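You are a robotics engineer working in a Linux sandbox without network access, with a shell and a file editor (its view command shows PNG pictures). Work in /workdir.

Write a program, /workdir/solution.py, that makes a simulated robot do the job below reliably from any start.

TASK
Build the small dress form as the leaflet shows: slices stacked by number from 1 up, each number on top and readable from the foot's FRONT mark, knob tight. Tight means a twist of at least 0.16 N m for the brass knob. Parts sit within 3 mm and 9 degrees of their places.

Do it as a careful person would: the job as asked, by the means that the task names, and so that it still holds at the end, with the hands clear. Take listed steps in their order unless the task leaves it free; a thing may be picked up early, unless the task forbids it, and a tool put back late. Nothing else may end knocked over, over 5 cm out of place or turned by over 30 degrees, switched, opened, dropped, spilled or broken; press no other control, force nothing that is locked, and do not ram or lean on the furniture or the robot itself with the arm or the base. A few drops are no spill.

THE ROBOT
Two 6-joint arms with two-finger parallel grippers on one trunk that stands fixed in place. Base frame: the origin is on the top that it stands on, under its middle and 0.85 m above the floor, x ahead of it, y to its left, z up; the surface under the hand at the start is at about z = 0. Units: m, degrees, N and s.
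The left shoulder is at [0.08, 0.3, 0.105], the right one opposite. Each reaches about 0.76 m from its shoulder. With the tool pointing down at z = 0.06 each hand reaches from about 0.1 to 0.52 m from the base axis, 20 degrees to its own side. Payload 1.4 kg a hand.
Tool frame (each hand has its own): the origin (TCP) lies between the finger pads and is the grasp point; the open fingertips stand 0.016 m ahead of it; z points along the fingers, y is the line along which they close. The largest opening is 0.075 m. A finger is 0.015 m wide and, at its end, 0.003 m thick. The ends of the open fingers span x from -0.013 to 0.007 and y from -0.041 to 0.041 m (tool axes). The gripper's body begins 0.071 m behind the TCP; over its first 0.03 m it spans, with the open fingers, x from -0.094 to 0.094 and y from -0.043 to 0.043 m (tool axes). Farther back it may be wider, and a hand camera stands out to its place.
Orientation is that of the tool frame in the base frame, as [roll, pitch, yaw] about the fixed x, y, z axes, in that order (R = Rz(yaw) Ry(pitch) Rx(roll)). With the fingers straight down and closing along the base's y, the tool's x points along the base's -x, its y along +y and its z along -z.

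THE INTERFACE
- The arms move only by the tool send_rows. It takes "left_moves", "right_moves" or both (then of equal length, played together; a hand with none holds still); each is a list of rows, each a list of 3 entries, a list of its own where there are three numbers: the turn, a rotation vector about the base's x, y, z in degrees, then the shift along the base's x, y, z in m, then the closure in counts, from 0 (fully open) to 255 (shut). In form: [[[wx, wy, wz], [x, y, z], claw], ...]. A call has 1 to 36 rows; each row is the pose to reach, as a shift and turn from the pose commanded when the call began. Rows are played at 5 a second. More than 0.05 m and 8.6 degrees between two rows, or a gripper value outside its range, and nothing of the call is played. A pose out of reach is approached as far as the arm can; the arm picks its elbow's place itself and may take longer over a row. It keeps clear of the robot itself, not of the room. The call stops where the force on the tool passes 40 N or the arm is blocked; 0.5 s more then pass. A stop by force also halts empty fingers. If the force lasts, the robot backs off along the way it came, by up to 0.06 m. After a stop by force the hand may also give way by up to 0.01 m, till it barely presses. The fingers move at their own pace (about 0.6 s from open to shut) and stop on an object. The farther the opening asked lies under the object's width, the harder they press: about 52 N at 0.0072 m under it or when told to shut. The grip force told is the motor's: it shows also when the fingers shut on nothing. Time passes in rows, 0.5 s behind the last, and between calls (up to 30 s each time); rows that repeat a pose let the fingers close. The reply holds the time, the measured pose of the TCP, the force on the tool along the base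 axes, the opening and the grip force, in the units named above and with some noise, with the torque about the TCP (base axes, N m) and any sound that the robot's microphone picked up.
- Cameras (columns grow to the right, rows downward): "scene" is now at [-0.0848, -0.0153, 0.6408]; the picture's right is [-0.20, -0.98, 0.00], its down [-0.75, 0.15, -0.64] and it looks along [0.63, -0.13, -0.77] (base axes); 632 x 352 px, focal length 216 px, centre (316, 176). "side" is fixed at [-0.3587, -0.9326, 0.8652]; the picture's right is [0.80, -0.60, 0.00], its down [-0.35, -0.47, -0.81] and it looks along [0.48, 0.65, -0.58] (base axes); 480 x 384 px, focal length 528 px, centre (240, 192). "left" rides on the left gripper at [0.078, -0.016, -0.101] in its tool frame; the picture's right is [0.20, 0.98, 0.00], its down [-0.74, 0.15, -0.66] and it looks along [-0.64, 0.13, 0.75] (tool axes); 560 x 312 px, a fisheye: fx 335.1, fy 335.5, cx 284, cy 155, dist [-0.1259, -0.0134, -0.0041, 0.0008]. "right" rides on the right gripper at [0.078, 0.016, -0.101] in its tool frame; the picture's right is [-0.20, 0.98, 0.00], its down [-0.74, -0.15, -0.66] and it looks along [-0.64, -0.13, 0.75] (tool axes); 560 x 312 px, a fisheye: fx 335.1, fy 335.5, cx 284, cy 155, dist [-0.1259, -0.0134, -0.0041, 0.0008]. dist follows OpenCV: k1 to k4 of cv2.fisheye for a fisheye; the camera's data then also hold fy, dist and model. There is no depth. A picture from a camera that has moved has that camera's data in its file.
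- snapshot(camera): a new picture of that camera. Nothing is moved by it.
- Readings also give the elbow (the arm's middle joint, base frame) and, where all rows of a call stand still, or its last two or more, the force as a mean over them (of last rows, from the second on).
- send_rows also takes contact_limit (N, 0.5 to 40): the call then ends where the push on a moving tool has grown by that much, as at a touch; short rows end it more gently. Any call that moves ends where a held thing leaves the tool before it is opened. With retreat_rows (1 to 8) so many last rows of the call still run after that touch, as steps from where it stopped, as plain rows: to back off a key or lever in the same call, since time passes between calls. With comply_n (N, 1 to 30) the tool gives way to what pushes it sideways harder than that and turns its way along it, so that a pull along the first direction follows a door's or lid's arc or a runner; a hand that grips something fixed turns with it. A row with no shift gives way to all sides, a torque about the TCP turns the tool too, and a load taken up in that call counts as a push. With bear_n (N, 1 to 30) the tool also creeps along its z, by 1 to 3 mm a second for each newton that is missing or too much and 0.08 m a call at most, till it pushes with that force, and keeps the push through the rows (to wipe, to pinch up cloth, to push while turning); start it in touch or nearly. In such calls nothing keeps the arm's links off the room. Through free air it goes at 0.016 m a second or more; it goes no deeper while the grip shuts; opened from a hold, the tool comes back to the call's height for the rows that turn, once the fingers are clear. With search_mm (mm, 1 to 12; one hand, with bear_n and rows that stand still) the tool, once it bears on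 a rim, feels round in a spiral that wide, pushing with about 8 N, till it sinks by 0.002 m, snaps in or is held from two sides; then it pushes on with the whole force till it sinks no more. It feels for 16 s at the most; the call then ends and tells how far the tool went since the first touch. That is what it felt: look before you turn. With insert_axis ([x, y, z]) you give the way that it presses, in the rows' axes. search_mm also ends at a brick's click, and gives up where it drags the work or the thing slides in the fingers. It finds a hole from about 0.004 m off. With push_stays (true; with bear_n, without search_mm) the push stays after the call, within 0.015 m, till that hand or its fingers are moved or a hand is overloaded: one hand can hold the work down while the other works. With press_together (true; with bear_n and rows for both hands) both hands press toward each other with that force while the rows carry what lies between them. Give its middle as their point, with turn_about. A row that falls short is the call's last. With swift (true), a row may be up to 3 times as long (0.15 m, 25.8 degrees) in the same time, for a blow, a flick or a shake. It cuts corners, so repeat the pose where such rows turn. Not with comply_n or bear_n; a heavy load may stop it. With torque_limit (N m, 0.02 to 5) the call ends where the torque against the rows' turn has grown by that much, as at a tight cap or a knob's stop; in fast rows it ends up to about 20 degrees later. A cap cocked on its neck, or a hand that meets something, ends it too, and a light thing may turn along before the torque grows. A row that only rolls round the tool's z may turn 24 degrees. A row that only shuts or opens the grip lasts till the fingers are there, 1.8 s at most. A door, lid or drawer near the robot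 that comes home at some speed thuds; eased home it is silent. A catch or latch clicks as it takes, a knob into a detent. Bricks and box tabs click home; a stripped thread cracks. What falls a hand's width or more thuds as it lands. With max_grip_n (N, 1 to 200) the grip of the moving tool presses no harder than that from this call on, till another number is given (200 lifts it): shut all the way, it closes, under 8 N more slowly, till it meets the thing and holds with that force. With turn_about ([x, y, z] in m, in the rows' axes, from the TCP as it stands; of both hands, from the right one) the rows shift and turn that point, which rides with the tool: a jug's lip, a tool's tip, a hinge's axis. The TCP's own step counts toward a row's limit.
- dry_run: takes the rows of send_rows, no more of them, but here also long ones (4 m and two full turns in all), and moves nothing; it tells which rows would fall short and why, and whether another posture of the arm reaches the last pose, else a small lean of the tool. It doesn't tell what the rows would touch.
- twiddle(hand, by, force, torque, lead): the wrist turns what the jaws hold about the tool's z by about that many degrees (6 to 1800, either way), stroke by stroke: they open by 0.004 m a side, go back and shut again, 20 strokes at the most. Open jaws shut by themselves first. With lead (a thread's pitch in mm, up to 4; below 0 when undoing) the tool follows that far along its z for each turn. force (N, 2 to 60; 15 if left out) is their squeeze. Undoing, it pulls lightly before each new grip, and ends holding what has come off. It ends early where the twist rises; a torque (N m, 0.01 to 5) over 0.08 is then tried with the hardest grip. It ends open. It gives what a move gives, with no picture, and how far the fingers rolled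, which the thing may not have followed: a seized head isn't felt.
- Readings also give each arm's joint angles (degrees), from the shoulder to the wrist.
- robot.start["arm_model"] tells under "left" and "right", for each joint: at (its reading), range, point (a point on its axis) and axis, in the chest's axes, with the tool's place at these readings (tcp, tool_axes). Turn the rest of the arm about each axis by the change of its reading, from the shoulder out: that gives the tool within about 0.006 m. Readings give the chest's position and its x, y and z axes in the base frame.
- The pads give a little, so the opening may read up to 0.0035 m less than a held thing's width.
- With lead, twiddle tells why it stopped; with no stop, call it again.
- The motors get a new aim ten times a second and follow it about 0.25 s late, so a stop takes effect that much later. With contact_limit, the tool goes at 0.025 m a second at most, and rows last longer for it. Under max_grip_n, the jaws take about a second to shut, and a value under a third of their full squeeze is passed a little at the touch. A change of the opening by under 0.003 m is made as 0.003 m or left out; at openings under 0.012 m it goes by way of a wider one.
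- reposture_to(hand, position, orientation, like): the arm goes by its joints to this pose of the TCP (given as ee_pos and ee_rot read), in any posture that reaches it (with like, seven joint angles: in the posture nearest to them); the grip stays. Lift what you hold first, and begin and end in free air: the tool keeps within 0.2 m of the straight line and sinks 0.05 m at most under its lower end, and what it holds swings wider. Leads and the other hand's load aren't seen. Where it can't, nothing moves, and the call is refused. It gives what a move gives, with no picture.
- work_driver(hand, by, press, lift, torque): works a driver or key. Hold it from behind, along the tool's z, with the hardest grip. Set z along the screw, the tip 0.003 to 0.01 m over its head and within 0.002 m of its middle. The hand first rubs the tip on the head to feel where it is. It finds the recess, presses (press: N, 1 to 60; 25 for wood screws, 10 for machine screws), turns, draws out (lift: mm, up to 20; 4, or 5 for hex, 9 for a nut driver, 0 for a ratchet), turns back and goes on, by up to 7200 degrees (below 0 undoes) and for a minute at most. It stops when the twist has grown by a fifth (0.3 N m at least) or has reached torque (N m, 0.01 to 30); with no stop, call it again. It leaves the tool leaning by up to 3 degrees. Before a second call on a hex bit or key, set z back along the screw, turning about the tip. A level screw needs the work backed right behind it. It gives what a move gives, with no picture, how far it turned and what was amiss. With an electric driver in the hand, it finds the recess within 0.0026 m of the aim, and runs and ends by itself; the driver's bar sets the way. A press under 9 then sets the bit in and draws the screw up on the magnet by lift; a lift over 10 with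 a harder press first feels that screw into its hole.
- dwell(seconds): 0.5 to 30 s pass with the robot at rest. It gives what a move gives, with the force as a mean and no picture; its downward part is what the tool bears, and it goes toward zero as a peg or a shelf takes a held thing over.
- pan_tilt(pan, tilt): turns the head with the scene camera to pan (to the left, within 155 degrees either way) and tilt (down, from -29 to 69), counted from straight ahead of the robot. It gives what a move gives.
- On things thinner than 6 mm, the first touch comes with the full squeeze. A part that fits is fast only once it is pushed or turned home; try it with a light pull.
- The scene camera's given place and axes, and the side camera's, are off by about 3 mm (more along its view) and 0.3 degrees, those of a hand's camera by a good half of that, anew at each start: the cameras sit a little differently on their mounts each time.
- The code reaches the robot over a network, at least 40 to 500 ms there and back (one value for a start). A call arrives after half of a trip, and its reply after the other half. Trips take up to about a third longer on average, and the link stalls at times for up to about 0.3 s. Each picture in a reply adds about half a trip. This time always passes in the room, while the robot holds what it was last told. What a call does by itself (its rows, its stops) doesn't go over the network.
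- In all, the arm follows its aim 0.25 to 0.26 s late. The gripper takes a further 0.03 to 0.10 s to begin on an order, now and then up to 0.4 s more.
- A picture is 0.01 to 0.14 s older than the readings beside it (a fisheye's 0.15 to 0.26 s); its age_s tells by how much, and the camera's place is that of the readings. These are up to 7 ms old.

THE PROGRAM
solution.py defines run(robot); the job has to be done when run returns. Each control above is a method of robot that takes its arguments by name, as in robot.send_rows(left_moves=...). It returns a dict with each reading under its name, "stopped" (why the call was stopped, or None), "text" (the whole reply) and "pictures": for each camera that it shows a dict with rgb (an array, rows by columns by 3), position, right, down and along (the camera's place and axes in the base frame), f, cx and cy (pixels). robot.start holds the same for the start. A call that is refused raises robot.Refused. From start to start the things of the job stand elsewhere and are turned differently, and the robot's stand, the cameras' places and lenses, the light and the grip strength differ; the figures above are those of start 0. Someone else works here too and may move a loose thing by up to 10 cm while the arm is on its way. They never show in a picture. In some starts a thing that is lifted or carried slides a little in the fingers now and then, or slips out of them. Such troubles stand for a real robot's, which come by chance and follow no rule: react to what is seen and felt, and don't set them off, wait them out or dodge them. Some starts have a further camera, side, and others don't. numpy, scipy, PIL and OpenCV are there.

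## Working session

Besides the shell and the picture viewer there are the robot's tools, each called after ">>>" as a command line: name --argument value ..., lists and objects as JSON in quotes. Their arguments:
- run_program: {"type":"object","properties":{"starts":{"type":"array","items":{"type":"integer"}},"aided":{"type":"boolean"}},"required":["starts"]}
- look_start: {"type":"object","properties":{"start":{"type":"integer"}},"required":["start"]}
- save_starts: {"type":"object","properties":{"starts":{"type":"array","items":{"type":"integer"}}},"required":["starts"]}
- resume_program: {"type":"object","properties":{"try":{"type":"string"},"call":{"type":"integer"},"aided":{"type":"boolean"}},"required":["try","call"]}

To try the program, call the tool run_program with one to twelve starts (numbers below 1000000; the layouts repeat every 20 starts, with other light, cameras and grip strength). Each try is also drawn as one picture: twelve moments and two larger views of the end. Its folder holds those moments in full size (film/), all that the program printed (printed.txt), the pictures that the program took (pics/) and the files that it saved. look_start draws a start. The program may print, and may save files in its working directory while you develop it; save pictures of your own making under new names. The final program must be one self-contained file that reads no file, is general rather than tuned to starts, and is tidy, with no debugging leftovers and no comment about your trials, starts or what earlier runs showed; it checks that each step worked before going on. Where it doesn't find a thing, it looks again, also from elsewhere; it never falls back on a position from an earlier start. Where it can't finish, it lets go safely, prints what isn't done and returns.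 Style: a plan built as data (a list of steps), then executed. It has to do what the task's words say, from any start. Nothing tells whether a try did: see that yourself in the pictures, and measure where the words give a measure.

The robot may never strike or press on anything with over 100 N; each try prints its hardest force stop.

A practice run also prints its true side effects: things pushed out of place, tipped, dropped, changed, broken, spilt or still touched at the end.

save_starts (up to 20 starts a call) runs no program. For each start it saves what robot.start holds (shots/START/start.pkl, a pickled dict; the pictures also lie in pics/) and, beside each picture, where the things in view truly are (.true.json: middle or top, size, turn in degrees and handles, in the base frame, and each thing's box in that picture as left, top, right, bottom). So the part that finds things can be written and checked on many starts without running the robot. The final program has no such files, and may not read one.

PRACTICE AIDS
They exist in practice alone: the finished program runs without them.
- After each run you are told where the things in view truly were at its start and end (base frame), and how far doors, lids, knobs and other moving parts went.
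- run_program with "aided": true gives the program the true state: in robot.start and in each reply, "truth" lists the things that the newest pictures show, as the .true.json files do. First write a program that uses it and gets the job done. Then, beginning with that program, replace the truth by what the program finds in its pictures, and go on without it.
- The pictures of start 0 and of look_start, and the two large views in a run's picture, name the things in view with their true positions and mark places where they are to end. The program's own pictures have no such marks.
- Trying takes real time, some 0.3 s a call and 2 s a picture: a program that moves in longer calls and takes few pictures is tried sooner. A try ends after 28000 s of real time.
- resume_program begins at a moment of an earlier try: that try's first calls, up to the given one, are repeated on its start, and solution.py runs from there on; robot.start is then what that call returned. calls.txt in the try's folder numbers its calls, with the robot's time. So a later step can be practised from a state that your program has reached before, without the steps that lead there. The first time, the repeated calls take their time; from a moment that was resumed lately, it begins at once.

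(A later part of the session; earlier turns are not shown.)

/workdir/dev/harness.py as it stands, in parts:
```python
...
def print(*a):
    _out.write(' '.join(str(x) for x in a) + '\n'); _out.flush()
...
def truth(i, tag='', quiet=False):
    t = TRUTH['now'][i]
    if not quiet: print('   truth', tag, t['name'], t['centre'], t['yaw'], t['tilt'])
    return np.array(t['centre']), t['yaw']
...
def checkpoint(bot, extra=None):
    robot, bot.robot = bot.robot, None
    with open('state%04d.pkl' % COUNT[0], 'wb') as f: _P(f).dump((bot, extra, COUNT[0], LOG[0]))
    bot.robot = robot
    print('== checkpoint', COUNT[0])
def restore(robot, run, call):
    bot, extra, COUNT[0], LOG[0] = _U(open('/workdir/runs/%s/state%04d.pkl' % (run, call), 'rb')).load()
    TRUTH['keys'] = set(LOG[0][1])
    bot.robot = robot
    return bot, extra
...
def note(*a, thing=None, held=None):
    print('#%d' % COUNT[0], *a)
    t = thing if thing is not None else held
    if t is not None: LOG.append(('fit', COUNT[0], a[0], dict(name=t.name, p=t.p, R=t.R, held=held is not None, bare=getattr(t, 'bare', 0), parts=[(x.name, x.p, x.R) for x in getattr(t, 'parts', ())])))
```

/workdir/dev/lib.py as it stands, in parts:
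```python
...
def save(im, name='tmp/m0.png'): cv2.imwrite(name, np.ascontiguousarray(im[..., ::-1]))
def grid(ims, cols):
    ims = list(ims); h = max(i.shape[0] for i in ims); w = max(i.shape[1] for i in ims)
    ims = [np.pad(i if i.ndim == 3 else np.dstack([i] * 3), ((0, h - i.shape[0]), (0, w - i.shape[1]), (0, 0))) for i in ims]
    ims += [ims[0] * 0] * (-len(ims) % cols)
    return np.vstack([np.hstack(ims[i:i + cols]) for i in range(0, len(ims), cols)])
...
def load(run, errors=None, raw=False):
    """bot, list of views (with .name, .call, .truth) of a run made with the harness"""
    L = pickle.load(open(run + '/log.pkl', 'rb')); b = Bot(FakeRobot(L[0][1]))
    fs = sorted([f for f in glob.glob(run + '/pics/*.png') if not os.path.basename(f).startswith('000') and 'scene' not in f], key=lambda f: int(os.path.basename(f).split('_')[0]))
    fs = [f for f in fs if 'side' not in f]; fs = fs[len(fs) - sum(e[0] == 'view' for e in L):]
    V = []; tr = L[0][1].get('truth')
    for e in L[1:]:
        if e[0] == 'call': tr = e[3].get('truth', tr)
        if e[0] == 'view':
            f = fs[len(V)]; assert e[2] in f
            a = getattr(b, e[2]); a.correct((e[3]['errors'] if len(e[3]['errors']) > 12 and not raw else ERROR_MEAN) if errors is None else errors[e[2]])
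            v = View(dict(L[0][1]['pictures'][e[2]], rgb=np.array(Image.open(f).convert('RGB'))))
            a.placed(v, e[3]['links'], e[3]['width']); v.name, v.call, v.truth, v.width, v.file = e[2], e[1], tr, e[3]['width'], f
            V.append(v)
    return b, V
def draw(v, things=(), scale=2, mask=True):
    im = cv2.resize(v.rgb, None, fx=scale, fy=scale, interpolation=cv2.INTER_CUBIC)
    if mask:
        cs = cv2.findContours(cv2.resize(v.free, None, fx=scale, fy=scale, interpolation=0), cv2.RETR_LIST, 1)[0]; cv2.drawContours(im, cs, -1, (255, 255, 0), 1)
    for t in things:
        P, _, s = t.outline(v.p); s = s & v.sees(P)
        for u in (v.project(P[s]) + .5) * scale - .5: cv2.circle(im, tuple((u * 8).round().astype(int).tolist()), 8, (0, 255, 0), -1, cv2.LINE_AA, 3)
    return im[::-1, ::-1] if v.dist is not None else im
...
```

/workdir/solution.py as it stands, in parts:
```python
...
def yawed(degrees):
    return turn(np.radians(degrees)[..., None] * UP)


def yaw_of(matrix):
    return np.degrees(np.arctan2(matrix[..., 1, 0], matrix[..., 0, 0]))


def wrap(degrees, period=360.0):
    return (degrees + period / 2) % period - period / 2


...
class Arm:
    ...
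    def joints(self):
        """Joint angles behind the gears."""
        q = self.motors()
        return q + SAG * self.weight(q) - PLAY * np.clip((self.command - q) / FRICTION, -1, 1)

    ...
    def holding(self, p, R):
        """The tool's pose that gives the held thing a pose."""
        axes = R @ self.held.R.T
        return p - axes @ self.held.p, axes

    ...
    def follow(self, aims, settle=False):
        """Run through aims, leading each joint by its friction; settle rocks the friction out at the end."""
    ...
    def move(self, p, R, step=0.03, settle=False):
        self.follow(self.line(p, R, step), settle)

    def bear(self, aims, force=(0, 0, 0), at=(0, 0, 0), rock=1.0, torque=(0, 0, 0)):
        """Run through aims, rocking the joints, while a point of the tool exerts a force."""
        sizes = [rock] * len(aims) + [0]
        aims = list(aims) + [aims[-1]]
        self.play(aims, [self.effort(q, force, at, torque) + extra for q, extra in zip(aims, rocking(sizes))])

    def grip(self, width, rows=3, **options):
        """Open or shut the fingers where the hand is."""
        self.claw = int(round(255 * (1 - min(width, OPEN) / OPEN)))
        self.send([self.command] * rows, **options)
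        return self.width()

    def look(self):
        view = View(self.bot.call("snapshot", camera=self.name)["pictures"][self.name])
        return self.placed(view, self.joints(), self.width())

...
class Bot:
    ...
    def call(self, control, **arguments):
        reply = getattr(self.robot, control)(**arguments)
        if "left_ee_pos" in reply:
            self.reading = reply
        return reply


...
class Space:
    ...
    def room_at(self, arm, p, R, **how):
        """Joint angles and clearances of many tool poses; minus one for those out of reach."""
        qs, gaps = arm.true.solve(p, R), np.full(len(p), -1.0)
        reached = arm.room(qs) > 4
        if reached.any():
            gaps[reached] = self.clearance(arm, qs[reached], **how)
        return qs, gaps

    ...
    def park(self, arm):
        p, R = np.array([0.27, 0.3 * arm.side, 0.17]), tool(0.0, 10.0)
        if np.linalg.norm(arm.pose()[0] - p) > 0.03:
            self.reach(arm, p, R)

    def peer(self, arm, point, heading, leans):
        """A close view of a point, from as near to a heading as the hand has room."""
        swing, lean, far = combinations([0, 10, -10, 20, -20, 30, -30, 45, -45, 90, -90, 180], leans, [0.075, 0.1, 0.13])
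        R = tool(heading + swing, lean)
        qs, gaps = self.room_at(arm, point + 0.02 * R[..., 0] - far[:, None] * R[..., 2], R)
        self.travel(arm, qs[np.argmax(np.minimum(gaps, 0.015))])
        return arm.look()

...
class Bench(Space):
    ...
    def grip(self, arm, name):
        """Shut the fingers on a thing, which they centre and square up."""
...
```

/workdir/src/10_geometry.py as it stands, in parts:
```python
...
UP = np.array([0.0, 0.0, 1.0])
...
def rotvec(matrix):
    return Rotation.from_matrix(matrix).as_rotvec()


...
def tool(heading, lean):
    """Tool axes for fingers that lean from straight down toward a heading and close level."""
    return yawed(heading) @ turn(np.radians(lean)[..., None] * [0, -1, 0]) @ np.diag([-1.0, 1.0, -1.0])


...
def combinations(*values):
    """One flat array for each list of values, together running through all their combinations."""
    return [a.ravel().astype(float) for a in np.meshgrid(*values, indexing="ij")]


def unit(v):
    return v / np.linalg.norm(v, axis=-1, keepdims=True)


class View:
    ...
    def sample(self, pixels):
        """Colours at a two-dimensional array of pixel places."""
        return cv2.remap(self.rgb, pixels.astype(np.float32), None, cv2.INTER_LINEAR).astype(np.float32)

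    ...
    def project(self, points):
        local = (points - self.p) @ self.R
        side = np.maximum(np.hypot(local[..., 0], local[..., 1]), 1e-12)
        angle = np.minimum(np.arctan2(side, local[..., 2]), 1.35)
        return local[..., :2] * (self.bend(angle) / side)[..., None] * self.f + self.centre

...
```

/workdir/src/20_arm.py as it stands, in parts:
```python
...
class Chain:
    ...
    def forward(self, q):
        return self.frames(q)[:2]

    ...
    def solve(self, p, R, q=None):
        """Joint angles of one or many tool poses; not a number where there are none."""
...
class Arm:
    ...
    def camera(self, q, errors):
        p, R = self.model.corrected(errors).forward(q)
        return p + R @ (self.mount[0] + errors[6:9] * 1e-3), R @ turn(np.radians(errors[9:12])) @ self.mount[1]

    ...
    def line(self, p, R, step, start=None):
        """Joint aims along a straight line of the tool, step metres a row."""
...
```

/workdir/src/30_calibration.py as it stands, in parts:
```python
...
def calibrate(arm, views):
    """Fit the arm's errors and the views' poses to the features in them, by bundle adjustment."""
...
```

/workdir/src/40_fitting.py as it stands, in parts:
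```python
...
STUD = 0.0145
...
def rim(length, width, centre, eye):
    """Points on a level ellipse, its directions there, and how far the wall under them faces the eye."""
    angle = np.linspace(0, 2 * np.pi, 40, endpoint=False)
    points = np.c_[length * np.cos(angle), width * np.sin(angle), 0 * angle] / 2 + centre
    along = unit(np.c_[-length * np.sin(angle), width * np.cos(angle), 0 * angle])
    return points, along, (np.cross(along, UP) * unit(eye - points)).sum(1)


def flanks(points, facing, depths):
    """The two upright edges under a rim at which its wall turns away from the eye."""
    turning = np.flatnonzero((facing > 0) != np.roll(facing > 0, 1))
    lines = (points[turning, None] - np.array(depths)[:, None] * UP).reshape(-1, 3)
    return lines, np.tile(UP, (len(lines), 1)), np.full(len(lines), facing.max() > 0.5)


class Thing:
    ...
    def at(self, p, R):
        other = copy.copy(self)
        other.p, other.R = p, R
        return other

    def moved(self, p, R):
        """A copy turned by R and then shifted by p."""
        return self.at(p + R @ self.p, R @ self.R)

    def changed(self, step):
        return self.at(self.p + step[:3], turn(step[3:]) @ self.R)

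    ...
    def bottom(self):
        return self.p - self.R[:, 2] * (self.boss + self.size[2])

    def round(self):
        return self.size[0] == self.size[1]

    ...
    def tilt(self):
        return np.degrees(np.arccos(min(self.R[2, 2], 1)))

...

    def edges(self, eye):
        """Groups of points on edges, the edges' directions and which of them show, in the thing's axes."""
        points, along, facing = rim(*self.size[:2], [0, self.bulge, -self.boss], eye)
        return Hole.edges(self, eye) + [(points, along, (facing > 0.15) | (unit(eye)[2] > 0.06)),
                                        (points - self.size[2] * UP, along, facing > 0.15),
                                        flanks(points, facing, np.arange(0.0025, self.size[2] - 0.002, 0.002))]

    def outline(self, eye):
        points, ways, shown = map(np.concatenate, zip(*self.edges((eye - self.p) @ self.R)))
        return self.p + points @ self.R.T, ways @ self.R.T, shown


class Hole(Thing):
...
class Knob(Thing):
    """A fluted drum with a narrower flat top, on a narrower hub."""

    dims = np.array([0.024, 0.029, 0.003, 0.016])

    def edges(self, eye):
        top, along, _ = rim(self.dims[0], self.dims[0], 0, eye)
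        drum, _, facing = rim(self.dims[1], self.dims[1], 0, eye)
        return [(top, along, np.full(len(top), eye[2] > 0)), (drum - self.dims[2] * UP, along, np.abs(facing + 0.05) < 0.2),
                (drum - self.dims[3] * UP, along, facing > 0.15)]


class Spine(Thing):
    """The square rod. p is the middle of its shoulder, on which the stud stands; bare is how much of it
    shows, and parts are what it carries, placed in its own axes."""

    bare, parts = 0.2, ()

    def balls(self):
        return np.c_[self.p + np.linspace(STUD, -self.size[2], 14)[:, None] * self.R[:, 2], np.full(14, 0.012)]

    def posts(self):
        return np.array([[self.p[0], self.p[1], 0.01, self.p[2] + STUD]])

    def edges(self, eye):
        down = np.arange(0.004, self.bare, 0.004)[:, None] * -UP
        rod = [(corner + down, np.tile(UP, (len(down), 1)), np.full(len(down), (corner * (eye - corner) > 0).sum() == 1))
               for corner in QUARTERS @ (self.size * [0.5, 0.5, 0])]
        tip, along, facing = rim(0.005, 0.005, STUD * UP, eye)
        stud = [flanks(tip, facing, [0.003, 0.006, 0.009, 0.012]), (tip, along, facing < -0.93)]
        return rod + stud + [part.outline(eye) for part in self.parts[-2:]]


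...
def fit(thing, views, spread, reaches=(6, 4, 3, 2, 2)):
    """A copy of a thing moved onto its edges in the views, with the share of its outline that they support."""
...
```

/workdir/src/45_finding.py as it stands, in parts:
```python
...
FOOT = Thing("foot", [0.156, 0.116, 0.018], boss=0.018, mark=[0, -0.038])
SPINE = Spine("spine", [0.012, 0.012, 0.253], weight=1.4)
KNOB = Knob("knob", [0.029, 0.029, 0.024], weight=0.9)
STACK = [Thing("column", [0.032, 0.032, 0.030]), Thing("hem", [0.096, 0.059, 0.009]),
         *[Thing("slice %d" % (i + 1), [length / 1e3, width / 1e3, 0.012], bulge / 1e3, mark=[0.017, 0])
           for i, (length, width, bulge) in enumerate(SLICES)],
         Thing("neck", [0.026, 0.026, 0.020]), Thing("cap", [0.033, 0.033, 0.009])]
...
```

```bash
cd /workdir; grep -v spine$ runs/019_start13/out.txt; grep -v spine$ runs/020_start13/out.txt; cat >> dev/lib.py <<'E'
PARTS={t.name:t for t in STACK+[KNOB,FOOT,SPINE]}
def fits(run):
    out=[]
    for e in pickle.load(open(run+'/log.pkl','rb')):
        if e[0]=='fit':
            d=e[3]; t=PARTS[d['name']].at(d['p'],d['R']); t.call,t.tag,t.held=e[1],e[2],d['held']
            if d['name']=='spine': t.bare=d['bare']; t.parts=[PARTS[n].at(p,R) for n,p,R in d['parts']]
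            out.append(t)
    return out
def crop(v,things,point,half=(90,70),scale=3,text=''):
    im=np.ascontiguousarray(draw(v,things,scale,False)); u=(np.array(v.rgb.shape[1::-1])-1-v.project(point[None])[0])*scale
    im=cv2.getRectSubPix(im,(half[0]*2*scale,half[1]*2*scale),tuple(u.tolist())); cv2.putText(im,text,(4,14),0,.5,(255,0,0)); return im
E
cat > dev/t32.py <<'E'
from lib import *
def locate(thing, view, spread):
    across = unit(np.cross(thing.p - view.p, UP))
    starts = [thing.changed(np.r_[a * across + z * UP, 0, 0, 0]) for a, z in zip(*combinations([0, -0.004, 0.004], [0, -0.003, 0.003]))]
    return max((fit(s, [view], spread, (5, 3, 2, 2)) for s in starts), key=lambda g: g.support)
ims=[]
for run in sys.argv[1:]:
    b,V=load(run); F=[f for f in fits(run) if f.tag in ('hover','stud','wiggle','down','spine')]
    for part,spine in zip(F[::2],F[1::2]):
        vs=[v for v in V if v.call<=part.call][-2:]; A=[];g=[];txt=''
        for v in vs:
            across=unit(np.cross(part.p-v.p,UP)); a=locate(part,v,[.002,.002,.002,.02,.02,.02]); s=locate(spine,v,[.002,.002,.002,.01,.01,.03])
            A.append(across[:2]); g.append((s.p-a.bottom())@across); txt+=' | %s sup %.2f %.2f part %.1f %.1f spine %.1f %.1f'%(v.name,a.support,s.support,(a.p-part.p)@across*1e3,(a.p-part.p)[2]*1e3,(s.p-spine.p)@across*1e3,(s.p-spine.p)[2]*1e3)
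            if len(ims)<4 or 'knob' in part.name and len(ims)<8: ims.append(crop(v,[a,s],spine.p+.012*UP,text=str(v.call)))
        e=np.linalg.solve(A,g); print(part.call,part.tag,'spine-part',e*1e3,'=> spine',(part.bottom()[:2]+e)*1e3,txt)
save(grid(ims,4))
E
python dev/t32.py runs/019_start13 runs/020_start13
```

```text
#420 relook knob 0.91 [149.59  29.89  21.84] -0.0 by [ 0.46  0.1  -0.59]
#420 carry slice 4 left merit 8.0 heading -90 lean 0 roll -0 to yaw -90
#423 relook slice 4 0.95 [223.65 189.96  20.04] -90.4 by [1.02 0.37 0.32]
#426 at slice 4 [-0.2   0.26 -0.21]
#427 grip slice 4 0.0486 [-0.38 -0.82  5.9 ]
#430 gauge slice 4 0.77 [-1.9   0.65  0.11] [0.54 0.29 0.15]
#434 put slice 4 [-0.58 -2.    4.03]
#439 relook slice 4 1.00 [147.22  27.39  35.1 ] -89.6 by [-1.79 -0.51  1.26]
#442 at slice 4 [ 0.11 -0.34 -1.  ]
#443 grip slice 4 0.0488 [-3.26  1.13  6.29]
#446 gauge slice 4 0.89 [ 0.05  0.02 -0.46] [ 0.27  0.28 -0.49]
#450 hover [-0.7   0.81 22.09] [1.6, -0.7, 2.3]
#454 hover [ 2.96  0.76 22.39] [-0.2, 0.8, 0.8]
#458 hover [ 0.13 -3.65 22.92] [1.8, 0.1, 1.1]
#462 hover [-2.35 -3.87 21.3 ] [0.9, 0.2, -0.2]
#466 hover [-0.76 -2.94 22.54] [0.9, 0.4, 0.1]
== checkpoint 466
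#470 stud [ 0.69 -3.14  2.67] [1.5, -0.2, 2.3]
#474 wiggle [ 2.99 -6.01  5.68] [-2.0, 0.1, -1.6]
#478 wiggle [-3.28 -0.34  4.93] [0.1, 0.3, -0.2]
#482 wiggle [-1.14 -2.22  5.71] [0.7, 0.5, -0.6]
#486 down [ 0.19 -2.22 -9.52] [0.3, 0.2, 0.4]
#93 carry knob right merit 8.0 heading 45 lean 0 roll -0 to yaw 0
#96 relook knob 0.86 [ 389.69 -357.72   31.89] 0.0 by [-0.34 -1.47  0.99]
#99 at knob [ 0.23 -0.11  2.54]
#100 grip knob 0.0291 [0.3  0.22 2.55]
#103 gauge knob 0.91 [-3.1   0.05  1.93] [ 0.   -1.08  0.  ]
#107 put knob [-0.34  2.23  5.43]
#111 relook knob 0.83 [148.14  31.35  24.8 ] -0.0 by [-1.52 -0.88  0.8 ]
#114 at knob [0.06 0.53 0.43]
#115 grip knob 0.0291 [-4.51  0.35  3.83]
#119 gauge knob 0.71 [ 0.54 -0.07 -0.84] [-0.34  1.83  0.46]
#123 hover [-0.49  0.89 20.92] [-0.7, 0.0, -2.4]
#127 hover [ 2.03  1.31 20.9 ] [0.7, 0.6, -0.7]
#131 hover [-0.96 -2.37 21.41] [-0.2, 0.7, 0.2]
== checkpoint 131
450 hover spine-part [-2.08 -7.03] => spine [270.23 -30.03]  | right sup 1.00 0.90 part 0.4 0.8 spine -2.3 -2.4 | left sup 0.62 0.97 part -4.7 2.1 spine 2.2 1.8
454 hover spine-part [-6.11 -2.42] => spine [269.86 -25.47]  | right sup 1.00 0.90 part 1.0 1.1 spine -2.1 -0.1 | left sup 0.76 0.93 part -0.5 1.5 spine 2.6 1.3
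458 hover spine-part [-3.27  0.87] => spine [269.87 -26.58]  | right sup 1.00 0.82 part 1.1 0.9 spine -2.0 -2.0 | left sup 0.71 0.97 part -1.3 1.1 spine 2.6 1.4
462 hover spine-part [-1.72 -2.41] => spine [268.94 -30.1 ]  | right sup 1.00 0.83 part 1.2 0.8 spine -2.7 -2.0 | left sup 0.68 0.97 part -4.8 1.8 spine 2.6 -0.1
466 hover spine-part [-2.94 -3.34] => spine [269.32 -30.08]  | right sup 1.00 0.95 part 1.0 1.0 spine -2.6 -2.0 | left sup 0.69 0.96 part -4.7 1.7 spine 2.7 -2.4
470 stud spine-part [-4.94 -2.46] => spine [268.76 -29.41]  | right sup 1.00 0.60 part 1.9 0.9 spine -2.3 4.1 | left sup 0.66 0.83 part -4.5 1.1 spine 2.3 -0.3
474 wiggle spine-part [-4.31 -0.38] => spine [271.69 -30.2 ]  | right sup 1.00 0.69 part 0.5 0.7 spine -0.7 -4.3 | left sup 0.67 0.73 part -6.5 2.3 spine -0.2 3.1
478 wiggle spine-part [ 0.78 -0.54] => spine [270.51 -24.69]  | right sup 1.00 0.67 part 0.5 0.7 spine -1.9 -3.0 | left sup 0.66 0.69 part -2.6 1.9 spine -0.6 -1.0
482 wiggle spine-part [-0.65 -2.17] => spine [271.23 -28.2 ]  | right sup 1.00 0.53 part 0.7 0.9 spine -1.0 -3.4 | left sup 0.67 0.79 part -4.7 1.4 spine 0.0 -0.4
486 down spine-part [ 0.2  -0.31] => spine [273.4  -26.34]  | right sup 1.00 0.66 part -0.5 0.5 spine -0.0 -2.4 | left sup 0.69 0.76 part -5.9 2.2 spine -3.8 0.3
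123 hover spine-part [ 5.63 -7.59] => spine [279.75 -33.42]  | right sup 0.79 0.84 part -5.6 -1.5 spine -0.3 -0.1 | left sup 0.77 0.93 part -5.9 1.9 spine -2.2 1.4
127 hover spine-part [-4.34  4.64] => spine [272.29 -20.78]  | right sup 0.79 0.94 part 1.7 0.1 spine -0.8 -1.2 | left sup 0.86 0.90 part 0.9 -0.3 spine -2.9 1.1
131 hover spine-part [1.45 5.42] => spine [275.08 -23.67]  | right sup 0.79 0.94 part -0.1 0.3 spine -0.3 -1.2 | left sup 0.86 0.94 part 1.7 -0.6 spine -1.5 1.0
```

View /workdir/tmp/m0.png

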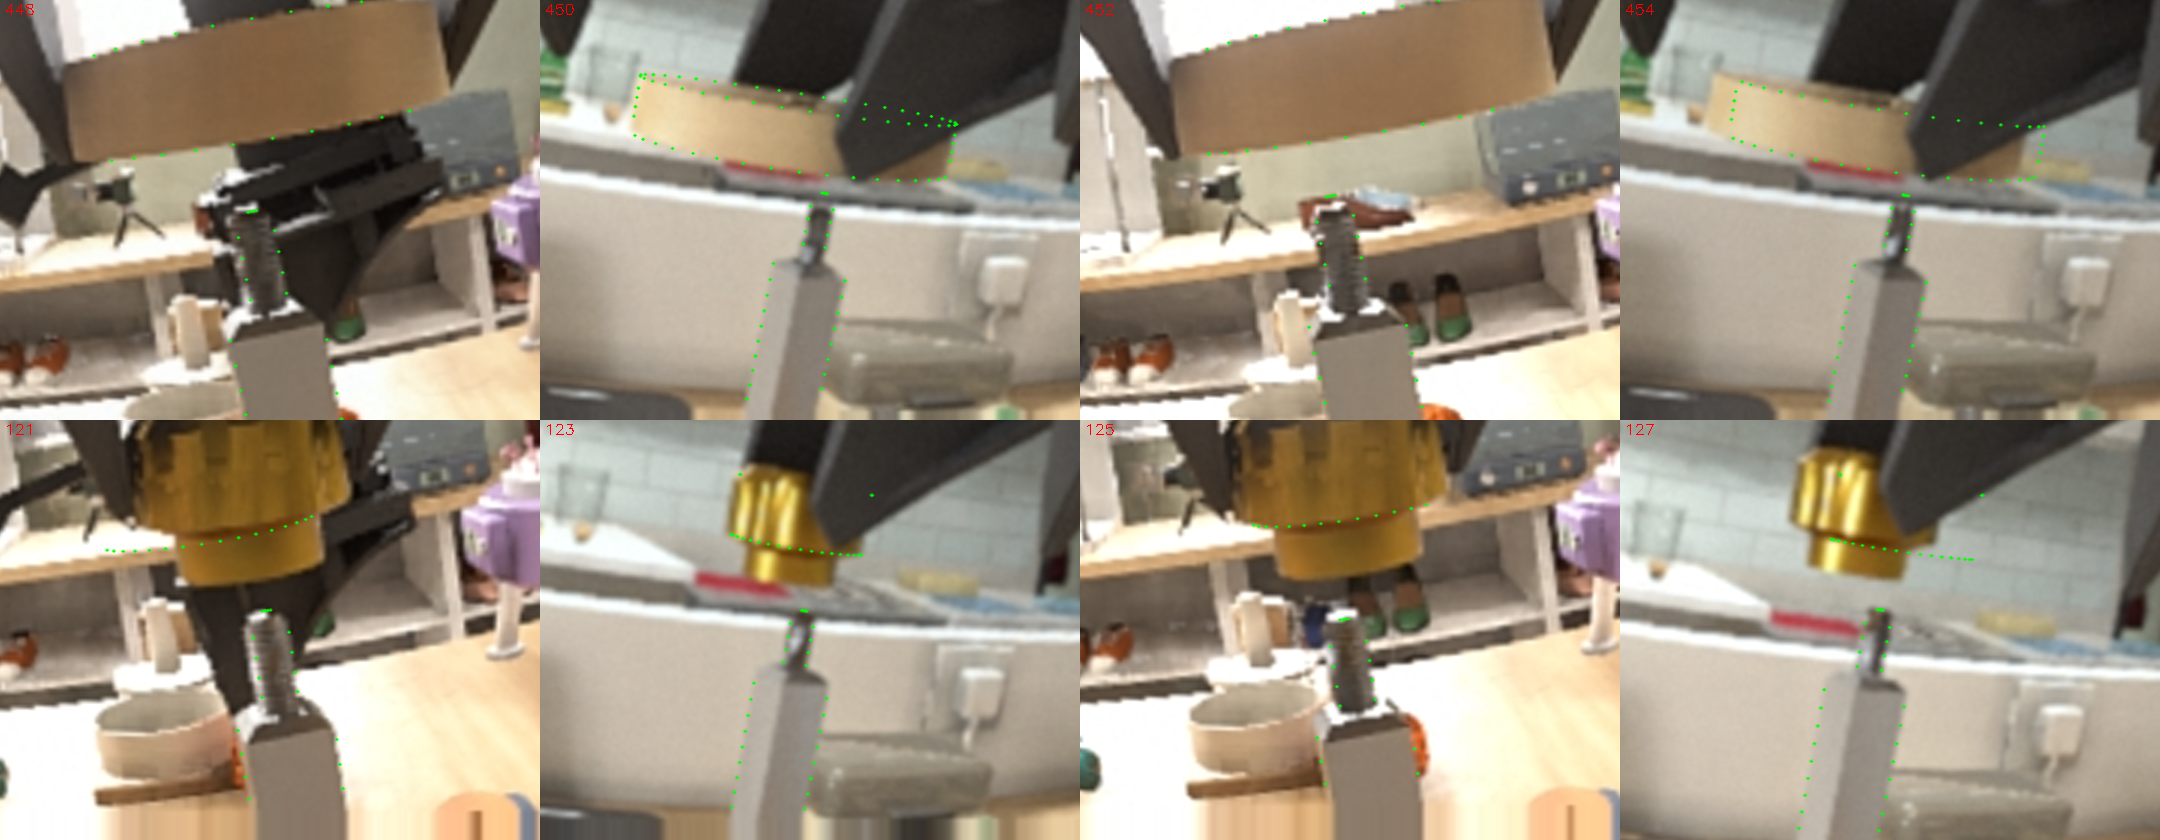

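```bash
cd /workdir; cat > dev/t33.py <<'E'
from lib import *
b,V=load('runs/018_start13',raw=True); a=b.right
S=[v for v in V if v.name=='right' and v.call<=34]
lean=lambda v:-np.degrees(np.arcsin(a.true.forward(v.joints)[1][2,0]))
X=[]
for v in V:
    if v.name=='right' and v.call>34 and all(np.abs(v.joints-x.joints).max()>8 for x in X): X.append(v)
print([(v.call,round(lean(v))) for v in X])
top=[v for v in V if v.call==453][0].joints; stage=[v for v in V if v.call==444][0].joints; ft=[v for v in V if v.call==73][0].joints
calibrate(a,S); e0=a.errors.copy(); g=a.true.solve(np.array([.148,.022,.035]),tool(90.,57.)); sp=a.true.solve(np.array([.275,-.035,.14]),tool(96.,62.))
def show(tag):
    P=[a.true.forward(q)[0]*1e3 for q in (top,g,sp)]+[(lambda c:c[0]+c[1][:,2]*.2)(a.camera(q,a.errors))*1e3 for q in (stage,ft)]
    print(tag,a.errors); return np.array(P)
P0=show('survey')
for v in X: v.p,v.R=a.camera(v.joints,a.errors)
cov,n=calibrate(a,S+X); P1=show('all %d'%n); print(np.sqrt(np.diag(cov))); print('top, grasp, spine, look stage, look foot\n',P1-P0)
for v in X: p,R=a.camera(v.joints,a.errors); print(v.call,round(lean(v)),(v.p-p)*1e3,np.degrees(rotvec(v.R@R.T)))
E
python dev/t33.py
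```

```text
[(73, 1), (76, 55), (78, 56), (85, 62), (96, 44), (98, 55), (100, 55), (103, 1), (110, 0), (118, 0), (122, -1), (130, 1), (138, 0), (145, 58), (161, 57), (164, 54), (174, -1), (254, 58), (289, 19), (297, 31), (361, 56)]
survey [ 0.01  0.39 -1.01  0.8   0.78 -0.23 -0.73  0.04 -0.59  0.02 -0.2  -0.01  1.4   2.54 -5.53  0.1  -1.1 ]
all 2662 [ 0.01  0.41 -0.41  0.48  0.91 -0.14 -1.15 -0.51 -0.15 -0.11 -0.27  0.01  2.33  2.85 -3.03  0.1  -1.1 ]
[0.38 0.12 0.16 0.13 0.04 0.19 0.22 0.43 0.31 0.03 0.03 0.19 0.82 2.35 1.53 0.2  0.2 ]
top, grasp, spine, look stage, look foot
 [[ 1.47  0.32 -0.59]
 [ 0.3  -2.03 -0.57]
 [ 0.02 -0.56 -0.87]
 [ 1.32 -0.64 -0.63]
 [ 1.03 -0.8  -0.62]]
73 1 [-0.06 -0.28  0.01] [-0.02 -0.02 -0.02]
76 55 [-0. -0.  0.] [-0. -0.  0.]
78 55 [-0.  0.  0.] [-0. -0.  0.]
85 62 [-0.04  0.11 -0.12] [-0.02 -0.   -0.02]
96 45 [ 0.2  -0.14  0.06] [-0.04  0.01  0.  ]
98 55 [-0.18 -0.13 -0.05] [-0.09 -0.02  0.06]
100 54 [ 0.08 -0.12 -0.08] [ 0.11 -0.03  0.05]
103 0 [-0.13  0.27 -0.08] [0.02 0.06 0.04]
110 0 [ 0.03 -0.36  0.21] [-0.04 -0.03 -0.03]
118 -1 [-0.33  0.46 -0.05] [0.07 0.01 0.06]
122 0 [ 0.17  0.21 -0.2 ] [ 0.01 -0.02 -0.01]
130 0 [ 0.4  -0.13 -0.01] [-0.01 -0.06 -0.06]
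138 -1 [-0.82  0.44  0.27] [0.16 0.   0.15]
145 57 [0.06 0.07 0.13] [-0.06 -0.03  0.06]
161 56 [-0.23  0.16 -0.07] [0.01 0.01 0.01]
164 55 [-0.16  0.14  0.09] [-0.01 -0.    0.08]
174 0 [-0.33  0.22  0.34] [-0.01  0.01 -0.03]
254 57 [-0.16  0.14  0.22] [-0.02 -0.    0.08]
289 20 [-0.32  0.27  0.09] [-0.01  0.03  0.01]
297 30 [0. 0. 0.] [-0. -0. -0.]
361 55 [-0.41  0.29 -0.16] [-0.    0.    0.03]
```

```bash
cd /workdir; cat > dev/t34.py <<'E'
from lib import *
b,V=load('runs/020_start13'); F=[f for f in fits('runs/020_start13') if f.tag in('hover','spine')]
ims=[]
for part,spine in zip(F[::2],F[1::2]):
    for v in [v for v in V if v.call<=part.call][-2:]:
        across=unit(np.cross(part.p-v.p,UP)); u,z=np.meshgrid(np.arange(-.025,.025,.0001),np.arange(.006,-.05,-.0001))
        im=v.sample(v.project(part.p+u[...,None]*across+z[...,None]*UP)).astype(np.uint8).copy()
        for k in range(0,560,50): cv2.line(im,(0,k+10),(15,k+10),(0,255,0)); cv2.putText(im,str(5-k//10),(17,k+14),0,.4,(0,255,0))
        for k in range(0,500,50): cv2.line(im,(k,0),(k,560),(0,255,0) if k==250 else (0,110,0)) if k in(250,) else cv2.line(im,(k,0),(k,12),(0,255,0))
        ims.append(im)
save(grid(ims[:4],4))
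E
python dev/t34.py
```

```text
(no output)
```

View /workdir/tmp/m0.png

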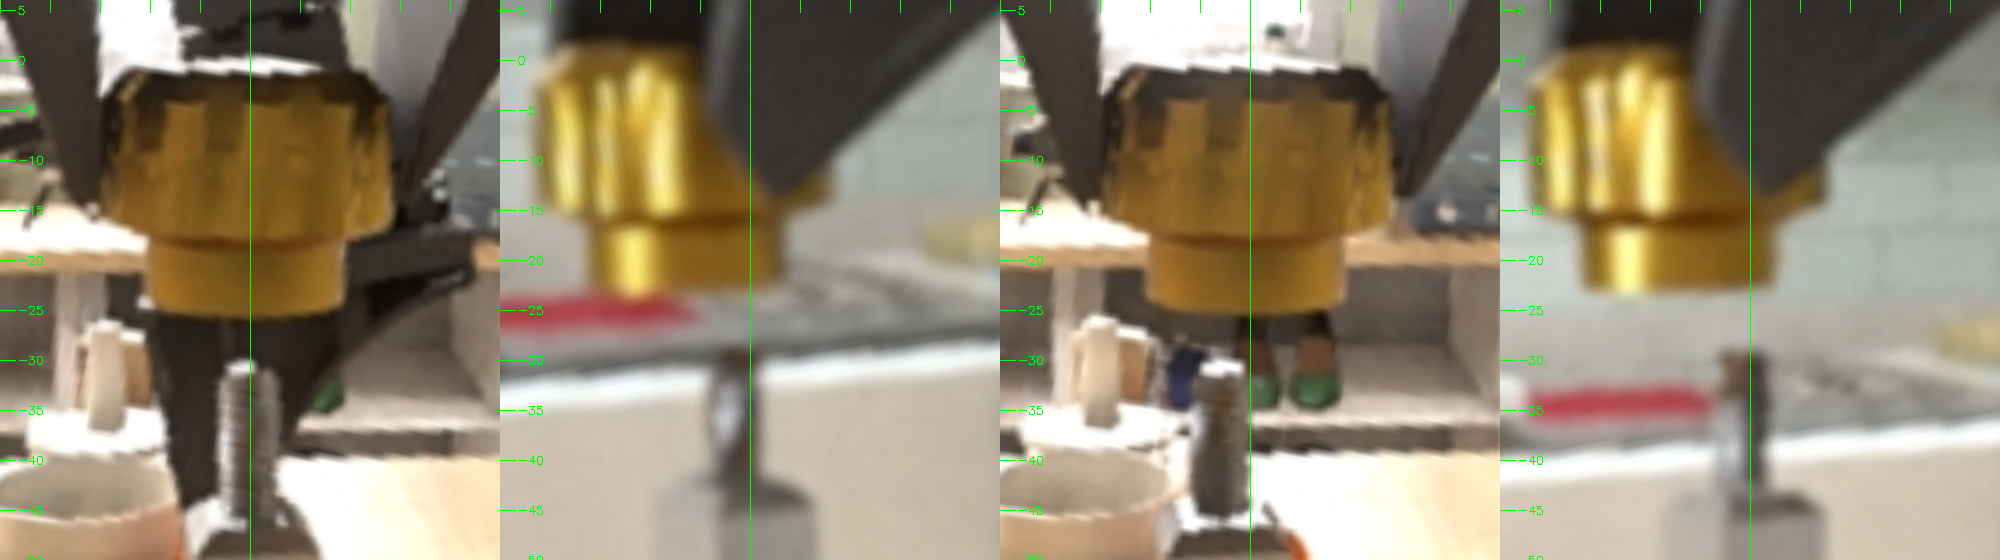

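```bash
cd /workdir; python - <<'E'
s=open('src/40_fitting.py').read()
a=s.index('    dims = np.array([0.024'); b=s.index('class Spine(Thing)')
s=s[:a]+'''    def edges(self, eye):
        top, along, _ = rim(0.024, 0.024, 0, eye)
        drum, _, facing = rim(0.029, 0.029, 0, eye)
        hub, _, hub_facing = rim(0.0195, 0.0195, -0.0235 * UP, eye)
        edges = [(top, along, np.full(len(top), eye[2] > 0)), (drum - 0.003 * UP, along, np.abs(facing + 0.05) < 0.2),
                 (drum - 0.016 * UP, along, facing > 0.15), flanks(drum, facing, np.arange(0.005, 0.016, 0.001))]
        if unit(eye)[2] < 0.4:
            edges += [(hub, along, hub_facing > 0.15), flanks(hub, hub_facing, np.arange(-0.005, 0, 0.0005))]
        return edges


'''+s[b:]
s=s.replace("flanks(points, facing, np.arange(0.0025, self.size[2] - 0.002, 0.002))]","flanks(points, facing, np.arange(0.002, self.size[2] - 0.001, 0.001))]")
s=s.replace('''    turning = np.flatnonzero((facing > 0) != np.roll(facing > 0, 1))
    lines = (points[turning, None] - np.array(depths)[:, None] * UP).reshape(-1, 3)''','''    turning = np.flatnonzero((facing > 0) != np.roll(facing > 0, 1))
    turning -= np.abs(facing[turning - 1]) < np.abs(facing[turning])
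    lines = (points[turning, None] - np.array(depths)[:, None] * UP).reshape(-1, 3)''')
s=s.replace("tip, along, facing = rim(0.005, 0.005, STUD * UP, eye)","tip, along, facing = rim(0.0055, 0.0055, STUD * UP, eye)").replace("[0.003, 0.006, 0.009, 0.012]","np.arange(0.001, 0.013, 0.001)")
s=s.rstrip()+'''


def locate(thing, view, spread):
    """The best fit in one view of a thing that may be some millimetres to the side, higher or lower."""
    across = unit(np.cross(thing.p - view.p, UP))
    starts = [thing.changed(np.r_[aside * across + up * UP, 0, 0, 0])
              for aside, up in zip(*combinations(np.arange(-0.008, 0.009, 0.002), [0, -0.003, 0.003]))]
    return max((fit(start, [view], spread, (4, 3, 2, 2)) for start in starts), key=lambda guess: guess.support)
'''
open('src/40_fitting.py','w').write(s)
t=open('dev/t32.py').read()
a=t.index('def locate'); b=t.index('ims=[]'); open('dev/t32.py','w').write(t[:a]+t[b:].replace("[.002,.002,.002,.02,.02,.02]","[.001,.001,.002,.01,.01,.01]"))
E
time python dev/t32.py runs/019_start13 runs/020_start13
```

```text
450 hover spine-part [-1.36 -7.74] => spine [270.95 -30.74]  | right sup 1.00 0.89 part -0.8 0.6 spine -2.8 -1.0 | left sup 0.64 0.89 part -5.0 2.0 spine 2.2 1.6
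454 hover spine-part [-6.18 -7.6 ] => spine [269.79 -30.65]  | right sup 1.00 0.81 part 0.9 0.7 spine -2.3 -0.1 | left sup 0.76 0.96 part -5.1 1.6 spine 2.5 1.3
458 hover spine-part [-3.15 -2.75] => spine [269.99 -30.21]  | right sup 1.00 0.84 part 0.9 0.7 spine -2.1 -1.0 | left sup 0.71 0.98 part -4.5 1.6 spine 2.7 1.3
462 hover spine-part [-1.91 -2.29] => spine [268.75 -29.97]  | right sup 1.00 0.79 part 1.0 0.6 spine -3.1 -1.9 | left sup 0.70 0.98 part -4.7 1.7 spine 2.6 -0.3
466 hover spine-part [-3.26 -3.18] => spine [268.99 -29.93]  | right sup 1.00 0.83 part 0.9 0.7 spine -3.0 -1.9 | left sup 0.71 0.98 part -4.7 1.8 spine 2.6 -2.5
470 stud spine-part [-3.93 -2.96] => spine [269.77 -29.92]  | right sup 1.00 0.43 part 0.5 0.4 spine -2.6 4.2 | left sup 0.69 0.77 part -4.5 1.1 spine 2.4 5.5
474 wiggle spine-part [-4.12 -0.57] => spine [271.89 -30.4 ]  | right sup 1.00 0.67 part 0.4 0.5 spine -0.6 -4.4 | left sup 0.69 0.71 part -6.4 2.4 spine -0.1 -3.9
478 wiggle spine-part [  0.65 -10.88] => spine [270.38 -35.03]  | right sup 1.00 0.60 part 0.5 0.5 spine -1.9 -3.0 | left sup 0.73 0.52 part -5.1 1.4 spine 6.1 -4.4
482 wiggle spine-part [-0.42 -2.36] => spine [271.45 -28.38]  | right sup 1.00 0.54 part 0.4 0.6 spine -1.0 -3.4 | left sup 0.70 0.53 part -4.7 1.4 spine 0.1 -0.5
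486 down spine-part [ 0.98 -0.43] => spine [274.18 -26.46]  | right sup 1.00 0.65 part -1.3 0.5 spine 0.0 -2.2 | left sup 0.70 0.84 part -5.8 2.4 spine -3.9 0.2
123 hover spine-part [ 0.27 -5.3 ] => spine [274.39 -31.13]  | right sup 0.81 0.91 part -0.4 0.0 spine -0.7 0.6 | left sup 0.80 0.91 part -6.7 1.7 spine -2.3 1.3
127 hover spine-part [-2.58 -5.63] => spine [274.05 -31.05]  | right sup 0.88 0.94 part -0.3 0.2 spine -1.0 -1.0 | left sup 0.84 0.89 part -7.3 1.2 spine -3.0 -3.8
131 hover spine-part [ 1.13 -2.28] => spine [274.77 -31.36]  | right sup 0.92 0.89 part -0.2 0.3 spine -0.2 -0.2 | left sup 0.85 0.87 part -5.7 1.2 spine -1.6 1.0
real	0m5.964s
user	0m6.090s
sys	0m0.071s
```

```bash
cd /workdir; python - <<'E'
s=open('src/40_fitting.py').read()
s=s.replace('''    return max((fit(start, [view], spread, (4, 3, 2, 2)) for start in starts), key=lambda guess: guess.support)''','''    return max((fit(start, [view], spread, (4, 3, 2, 2)) for start in starts),
               key=lambda guess: guess.support - 4 * np.linalg.norm(guess.p - thing.p))''')
open('src/40_fitting.py','w').write(s)
E
cat > dev/e19.py <<'E'
def miss(B):
    arm, spine = B.hand, B.things['spine']
    views = [arm.look(), B.peer(B.bot.left, spine.p + 0.012 * UP, -30, [55, 62])]
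    part = arm.held.moved(*arm.pose()); A = []; g = []
    for v in views:
        across = unit(np.cross(part.p - v.p, UP)); a = locate(part, v, [.001, .001, .002, .01, .01, .01]); s = locate(spine, v, [.002, .002, .002, .01, .01, .03])
        A.append(across); g.append((s.p - a.bottom()) @ across)
    e = np.linalg.lstsq(A, g, rcond=None)[0]; note('miss', e * 1e3)
    spine.p = np.r_[(part.bottom() + e)[:2], spine.p[2]]
    return e
@guarded
def run(robot):
    b, (B, _) = restore(robot, '020_start13', 131); arm = B.hand; spine, foot = B.things['spine'], B.things['foot']
    h = arm.held.size[2]; under = arm.held.bottom()
    def pose(level, swing=0): return arm.holding(spine.p + (level + h) * UP, yawed(swing) @ foot.R)
    def rep(tag):
        k = arm.held.moved(*arm.pose()); r = b.reading
        note(tag, (k.bottom() - spine.p) * 1e3, 'tilt %.1f yaw %.1f' % (k.tilt(), wrap(yaw_of(k.R) - yaw_of(foot.R))), r['right_force'], r['right_moment'], r['right_gripper_width'], thing=k)
    for i in range(3):
        if np.linalg.norm(miss(B)) < .0008: break
        arm.move(*pose(STUD + .005), step=.01, settle=True)
    sw = np.arange(20, -140, -10.); note('gaps', dict(zip(sw.tolist(), np.round(B.room_at(arm, *map(np.array, zip(*[pose(STUD, s) for s in sw])), but=['spine'])[1] * 1e3).tolist())))
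    aims = arm.line(*pose(STUD - .004), .0007); arm.bear(aims + aims[-1:] * 4); rep('down'); arm.look(); b.left.look()
    arm.bear([arm.aim] * 8, -2 * UP, under); rep('press'); arm.look(); b.left.look()
    checkpoint(b, (B, 0))
    level = arm.held.moved(*arm.pose()).bottom()[2] - spine.p[2]
    aims = [arm.true.solve(*pose(level, s)) for s in np.arange(0, -61, -3.)]
    arm.bear(aims + aims[-1:] * 3, -3 * UP, under); rep('turned'); arm.look(); b.left.look()
    arm.bear(arm.line(*pose(level + .005, -60), .001) + [arm.true.solve(*pose(level + .005, -60))] * 6); rep('lift'); arm.look(); b.left.look()
E
cat src/*.py dev/harness.py dev/e19.py > solution.py; tail -2 runs/020_start13/calls.txt
```

```text
130 330.4 s send_rows
131 330.6 s snapshot
```

>>> resume_program --try "020_start13" --call 131 --aided true

```text
start 13: the program ran to its end; ended at 373 s after 24 calls; force stops 0; side effects: df knob is still touched; picture: runs/021_start13/film.png
truly, at the start (base frame, m): dress form foot middle [0.274, -0.029, 0.018], turned -84.0 degrees; square spine middle [0.39, -0.427, 0.142], turned -90.0 degrees; thick column middle [0.364, -0.231, 0.023], turned 23.0 degrees; oval hem plate middle [0.305, -0.347, 0.013], turned -90.0 degrees; plywood slice middle [0.305, 0.289, 0.014], turned -90.0 degrees; plywood slice middle [0.222, -0.414, 0.014], turned -90.0 degrees; plywood slice middle [0.388, 0.38, 0.014], turned -90.0 degrees; plywood slice middle [0.222, 0.187, 0.014], turned -90.0 degrees; plywood slice middle [0.222, -0.317, 0.014], turned -90.0 degrees; plywood slice middle [0.222, 0.276, 0.014], turned -90.0 degrees; plywood slice middle [0.305, 0.389, 0.014], turned -90.0 degrees; plywood slice middle [0.305, 0.185, 0.014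], turned -90.0 degrees; plywood slice middle [0.222, -0.225, 0.014], turned -90.0 degrees; plywood slice middle [0.388, 0.189, 0.014], turned -90.0 degrees; plywood slice middle [0.305, -0.234, 0.014], turned -90.0 degrees; plywood slice middle [0.222, 0.374, 0.014], turned -90.0 degrees
truly, at the end (base frame, m): dress form foot middle [0.274, -0.029, 0.018], turned -84.0 degrees; square spine middle [0.274, -0.029, 0.143], turned 3.0 degrees; thick column middle [0.364, -0.231, 0.023], turned 23.0 degrees; oval hem plate middle [0.305, -0.347, 0.013], turned -90.0 degrees; plywood slice middle [0.305, 0.289, 0.014], turned -90.0 degrees; plywood slice middle [0.222, -0.415, 0.014], turned -90.0 degrees; plywood slice middle [0.388, 0.38, 0.014], turned -90.0 degrees; plywood slice middle [0.222, 0.187, 0.014], turned -90.0 degrees; plywood slice middle [0.222, -0.318, 0.014], turned -90.0 degrees; plywood slice middle [0.222, 0.276, 0.014], turned -90.0 degrees; plywood slice middle [0.305, 0.389, 0.014], turned -90.0 degrees; plywood slice middle [0.305, 0.185, 0.014], turned -90.0 degrees; plywood slice middle [0.222, -0.225, 0.014], turned -90.0 degrees; plywood slice middle [0.388, 0.189, 0.014], turned -90.0 degrees; plywood slice middle [0.305, -0.234, 0.014], turned -90.0 degrees; plywood slice middle [0.222, 0.374, 0.014], turned -90.0 degrees
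```

```bash
cd /workdir; cat runs/021_start13/out.txt; cat > dev/pairs.py <<'E'
from lib import *
# pairs.py run first_call : crops around the spine's top in every view from that call on
run=sys.argv[1]; b,V=load(run); top=np.array([.274,-.03,float(sys.argv[3]) if len(sys.argv)>3 else .278])
V=[v for v in V if v.call>=int(sys.argv[2])]
save(grid([crop(v,[],top,(50,55) if v.name=='right' else (35,37),3 if v.name=='right' else 4,'%d %s'%(v.call,v.name)) for v in V[:24]],6))
E
python dev/pairs.py runs/021_start13 135
```

```text
#134 miss [ 1.09 -2.17  0.  ]
#138 miss [ 0.05 -0.94  0.  ]
#142 miss [-0.28 -0.94  0.  ]
#143 gaps {20.0: -1000.0, 10.0: -1000.0, 0.0: 35.0, -10.0: 33.0, -20.0: 29.0, -30.0: 25.0, -40.0: 20.0, -50.0: 14.0, -60.0: 1.0, -70.0: -15.0, -80.0: -30.0, -90.0: -43.0, -100.0: -1000.0, -110.0: -1000.0, -120.0: -1000.0, -130.0: -1000.0}
#144 down [1.19 0.84 8.65] tilt 0.6 yaw -0.2 [0.6, -0.2, 0.2] [-0.03, 0.01, 0.02] 0.0291
#147 press [ 2.55 -0.18  7.  ] tilt 0.7 yaw -0.1 [0.0, -0.4, -1.8] [0.09, -0.1, 0.01] 0.0291
== checkpoint 149
#150 turned [-1.73 -0.15  6.75] tilt 0.5 yaw -58.9 [-0.9, -0.8, 1.1] [-0.04, 0.04, 0.04] 0.0291
#153 lift [-1.35  1.37  8.32] tilt 0.8 yaw -59.5 [-0.2, 0.2, -2.1] [0.03, -0.02, 0.03] 0.0291
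```

View /workdir/tmp/m0.png

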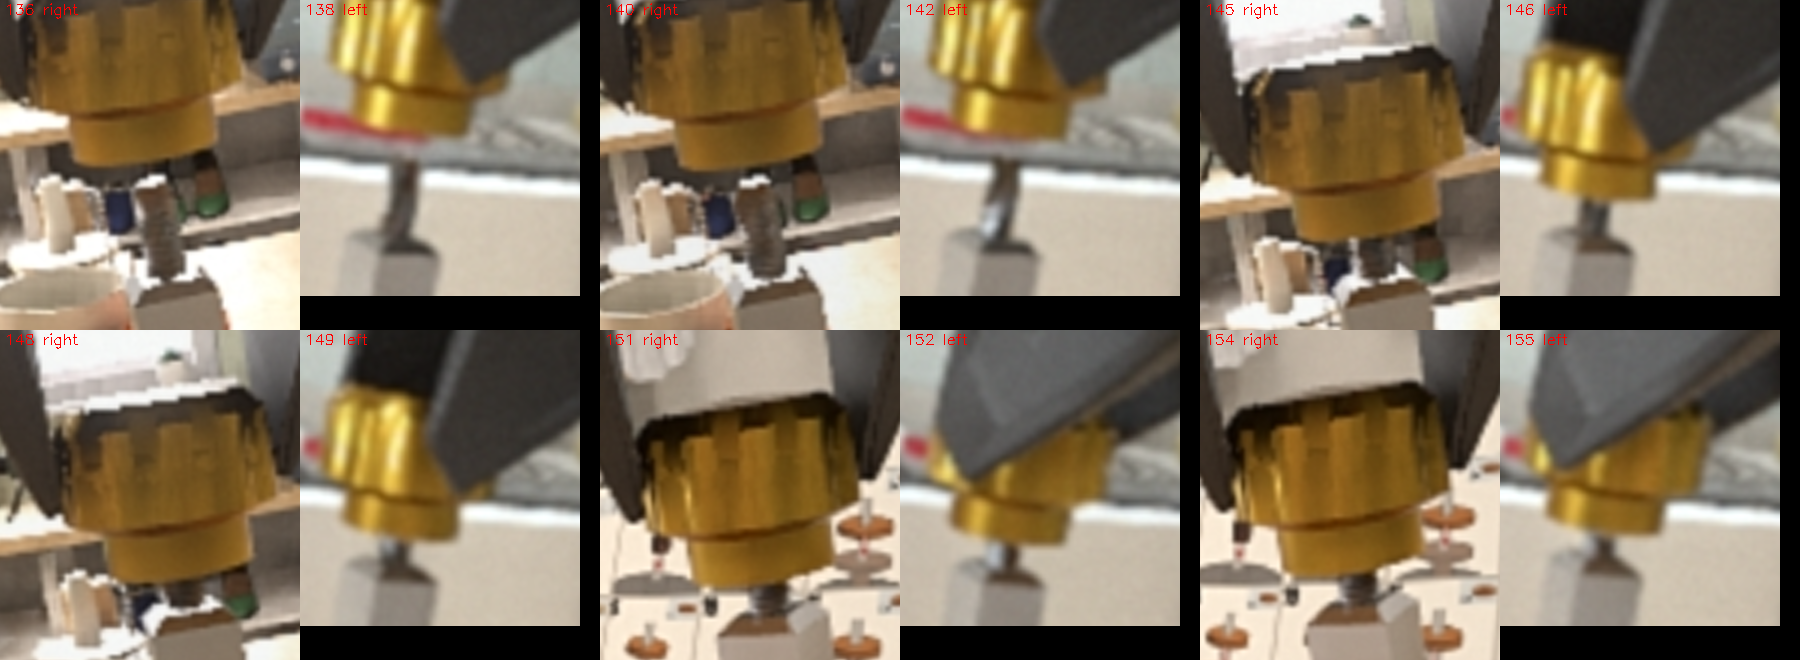

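```bash
cd /workdir; cat > dev/e20.py <<'E'
@guarded
def run(robot):
    b, (B, _) = restore(robot, '021_start13', 149); arm = B.hand; spine, foot = B.things['spine'], B.things['foot']
    h = arm.held.size[2]; under = arm.held.bottom()
    def pose(level, swing=0): return arm.holding(spine.p + (level + h) * UP, yawed(swing) @ foot.R)
    def now(): return arm.held.moved(*arm.pose())
    def rep(tag, s):
        k = now(); r = b.reading; lag = wrap(yaw_of(k.R) - yaw_of(foot.R) - s)
        note(tag, s, (k.bottom() - spine.p) * 1e3, 'tilt %.1f lag %.1f' % (k.tilt(), lag), r['right_force'], r['right_moment'], r['right_gripper_width'], r.get('heard', '')); return lag
    B.park(b.left)
    sw = np.arange(20, -140, -10.); note('gaps', dict(zip(sw.tolist(), np.round(B.room_at(arm, *map(np.array, zip(*[pose(.005, s) for s in sw])), but=['spine'])[1] * 1e3).tolist())))
    for stroke in range(30):
        level = now().bottom()[2] - spine.p[2]; lag = 0
        for s0 in np.arange(0, -80, -20.):
            aims = [arm.true.solve(*pose(level, s)) for s in s0 - np.arange(1, 6) * 4]
            arm.bear(aims + aims[-1:] * 5, -1 * UP, under); lag = rep('turn %d' % stroke, s0 - 20)
            if lag > 3: break
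        arm.look(); b.call('snapshot', camera='scene'); truth(0); truth(1)
        if lag > 3: break
        level = now().bottom()[2] - spine.p[2]
        arm.follow([arm.joints()]); arm.grip(.045)
        arm.follow([arm.true.solve(*pose(level, s)) for s in np.arange(-80, 1, 8.)], settle=True); arm.grip(0, rows=4)
        if stroke % 4 == 3: checkpoint(b, (B, 0))
    checkpoint(b, (B, 0))
    for s in (2, 4, 6):
        arm.bear([arm.true.solve(*pose(level, s0 - 20 - s))] * 10, -1 * UP, under); rep('more', s0 - 20 - s); b.call('snapshot', camera='scene'); truth(0); truth(1)
E
cat src/*.py dev/harness.py dev/e20.py > solution.py
```

```text
(no output)
```

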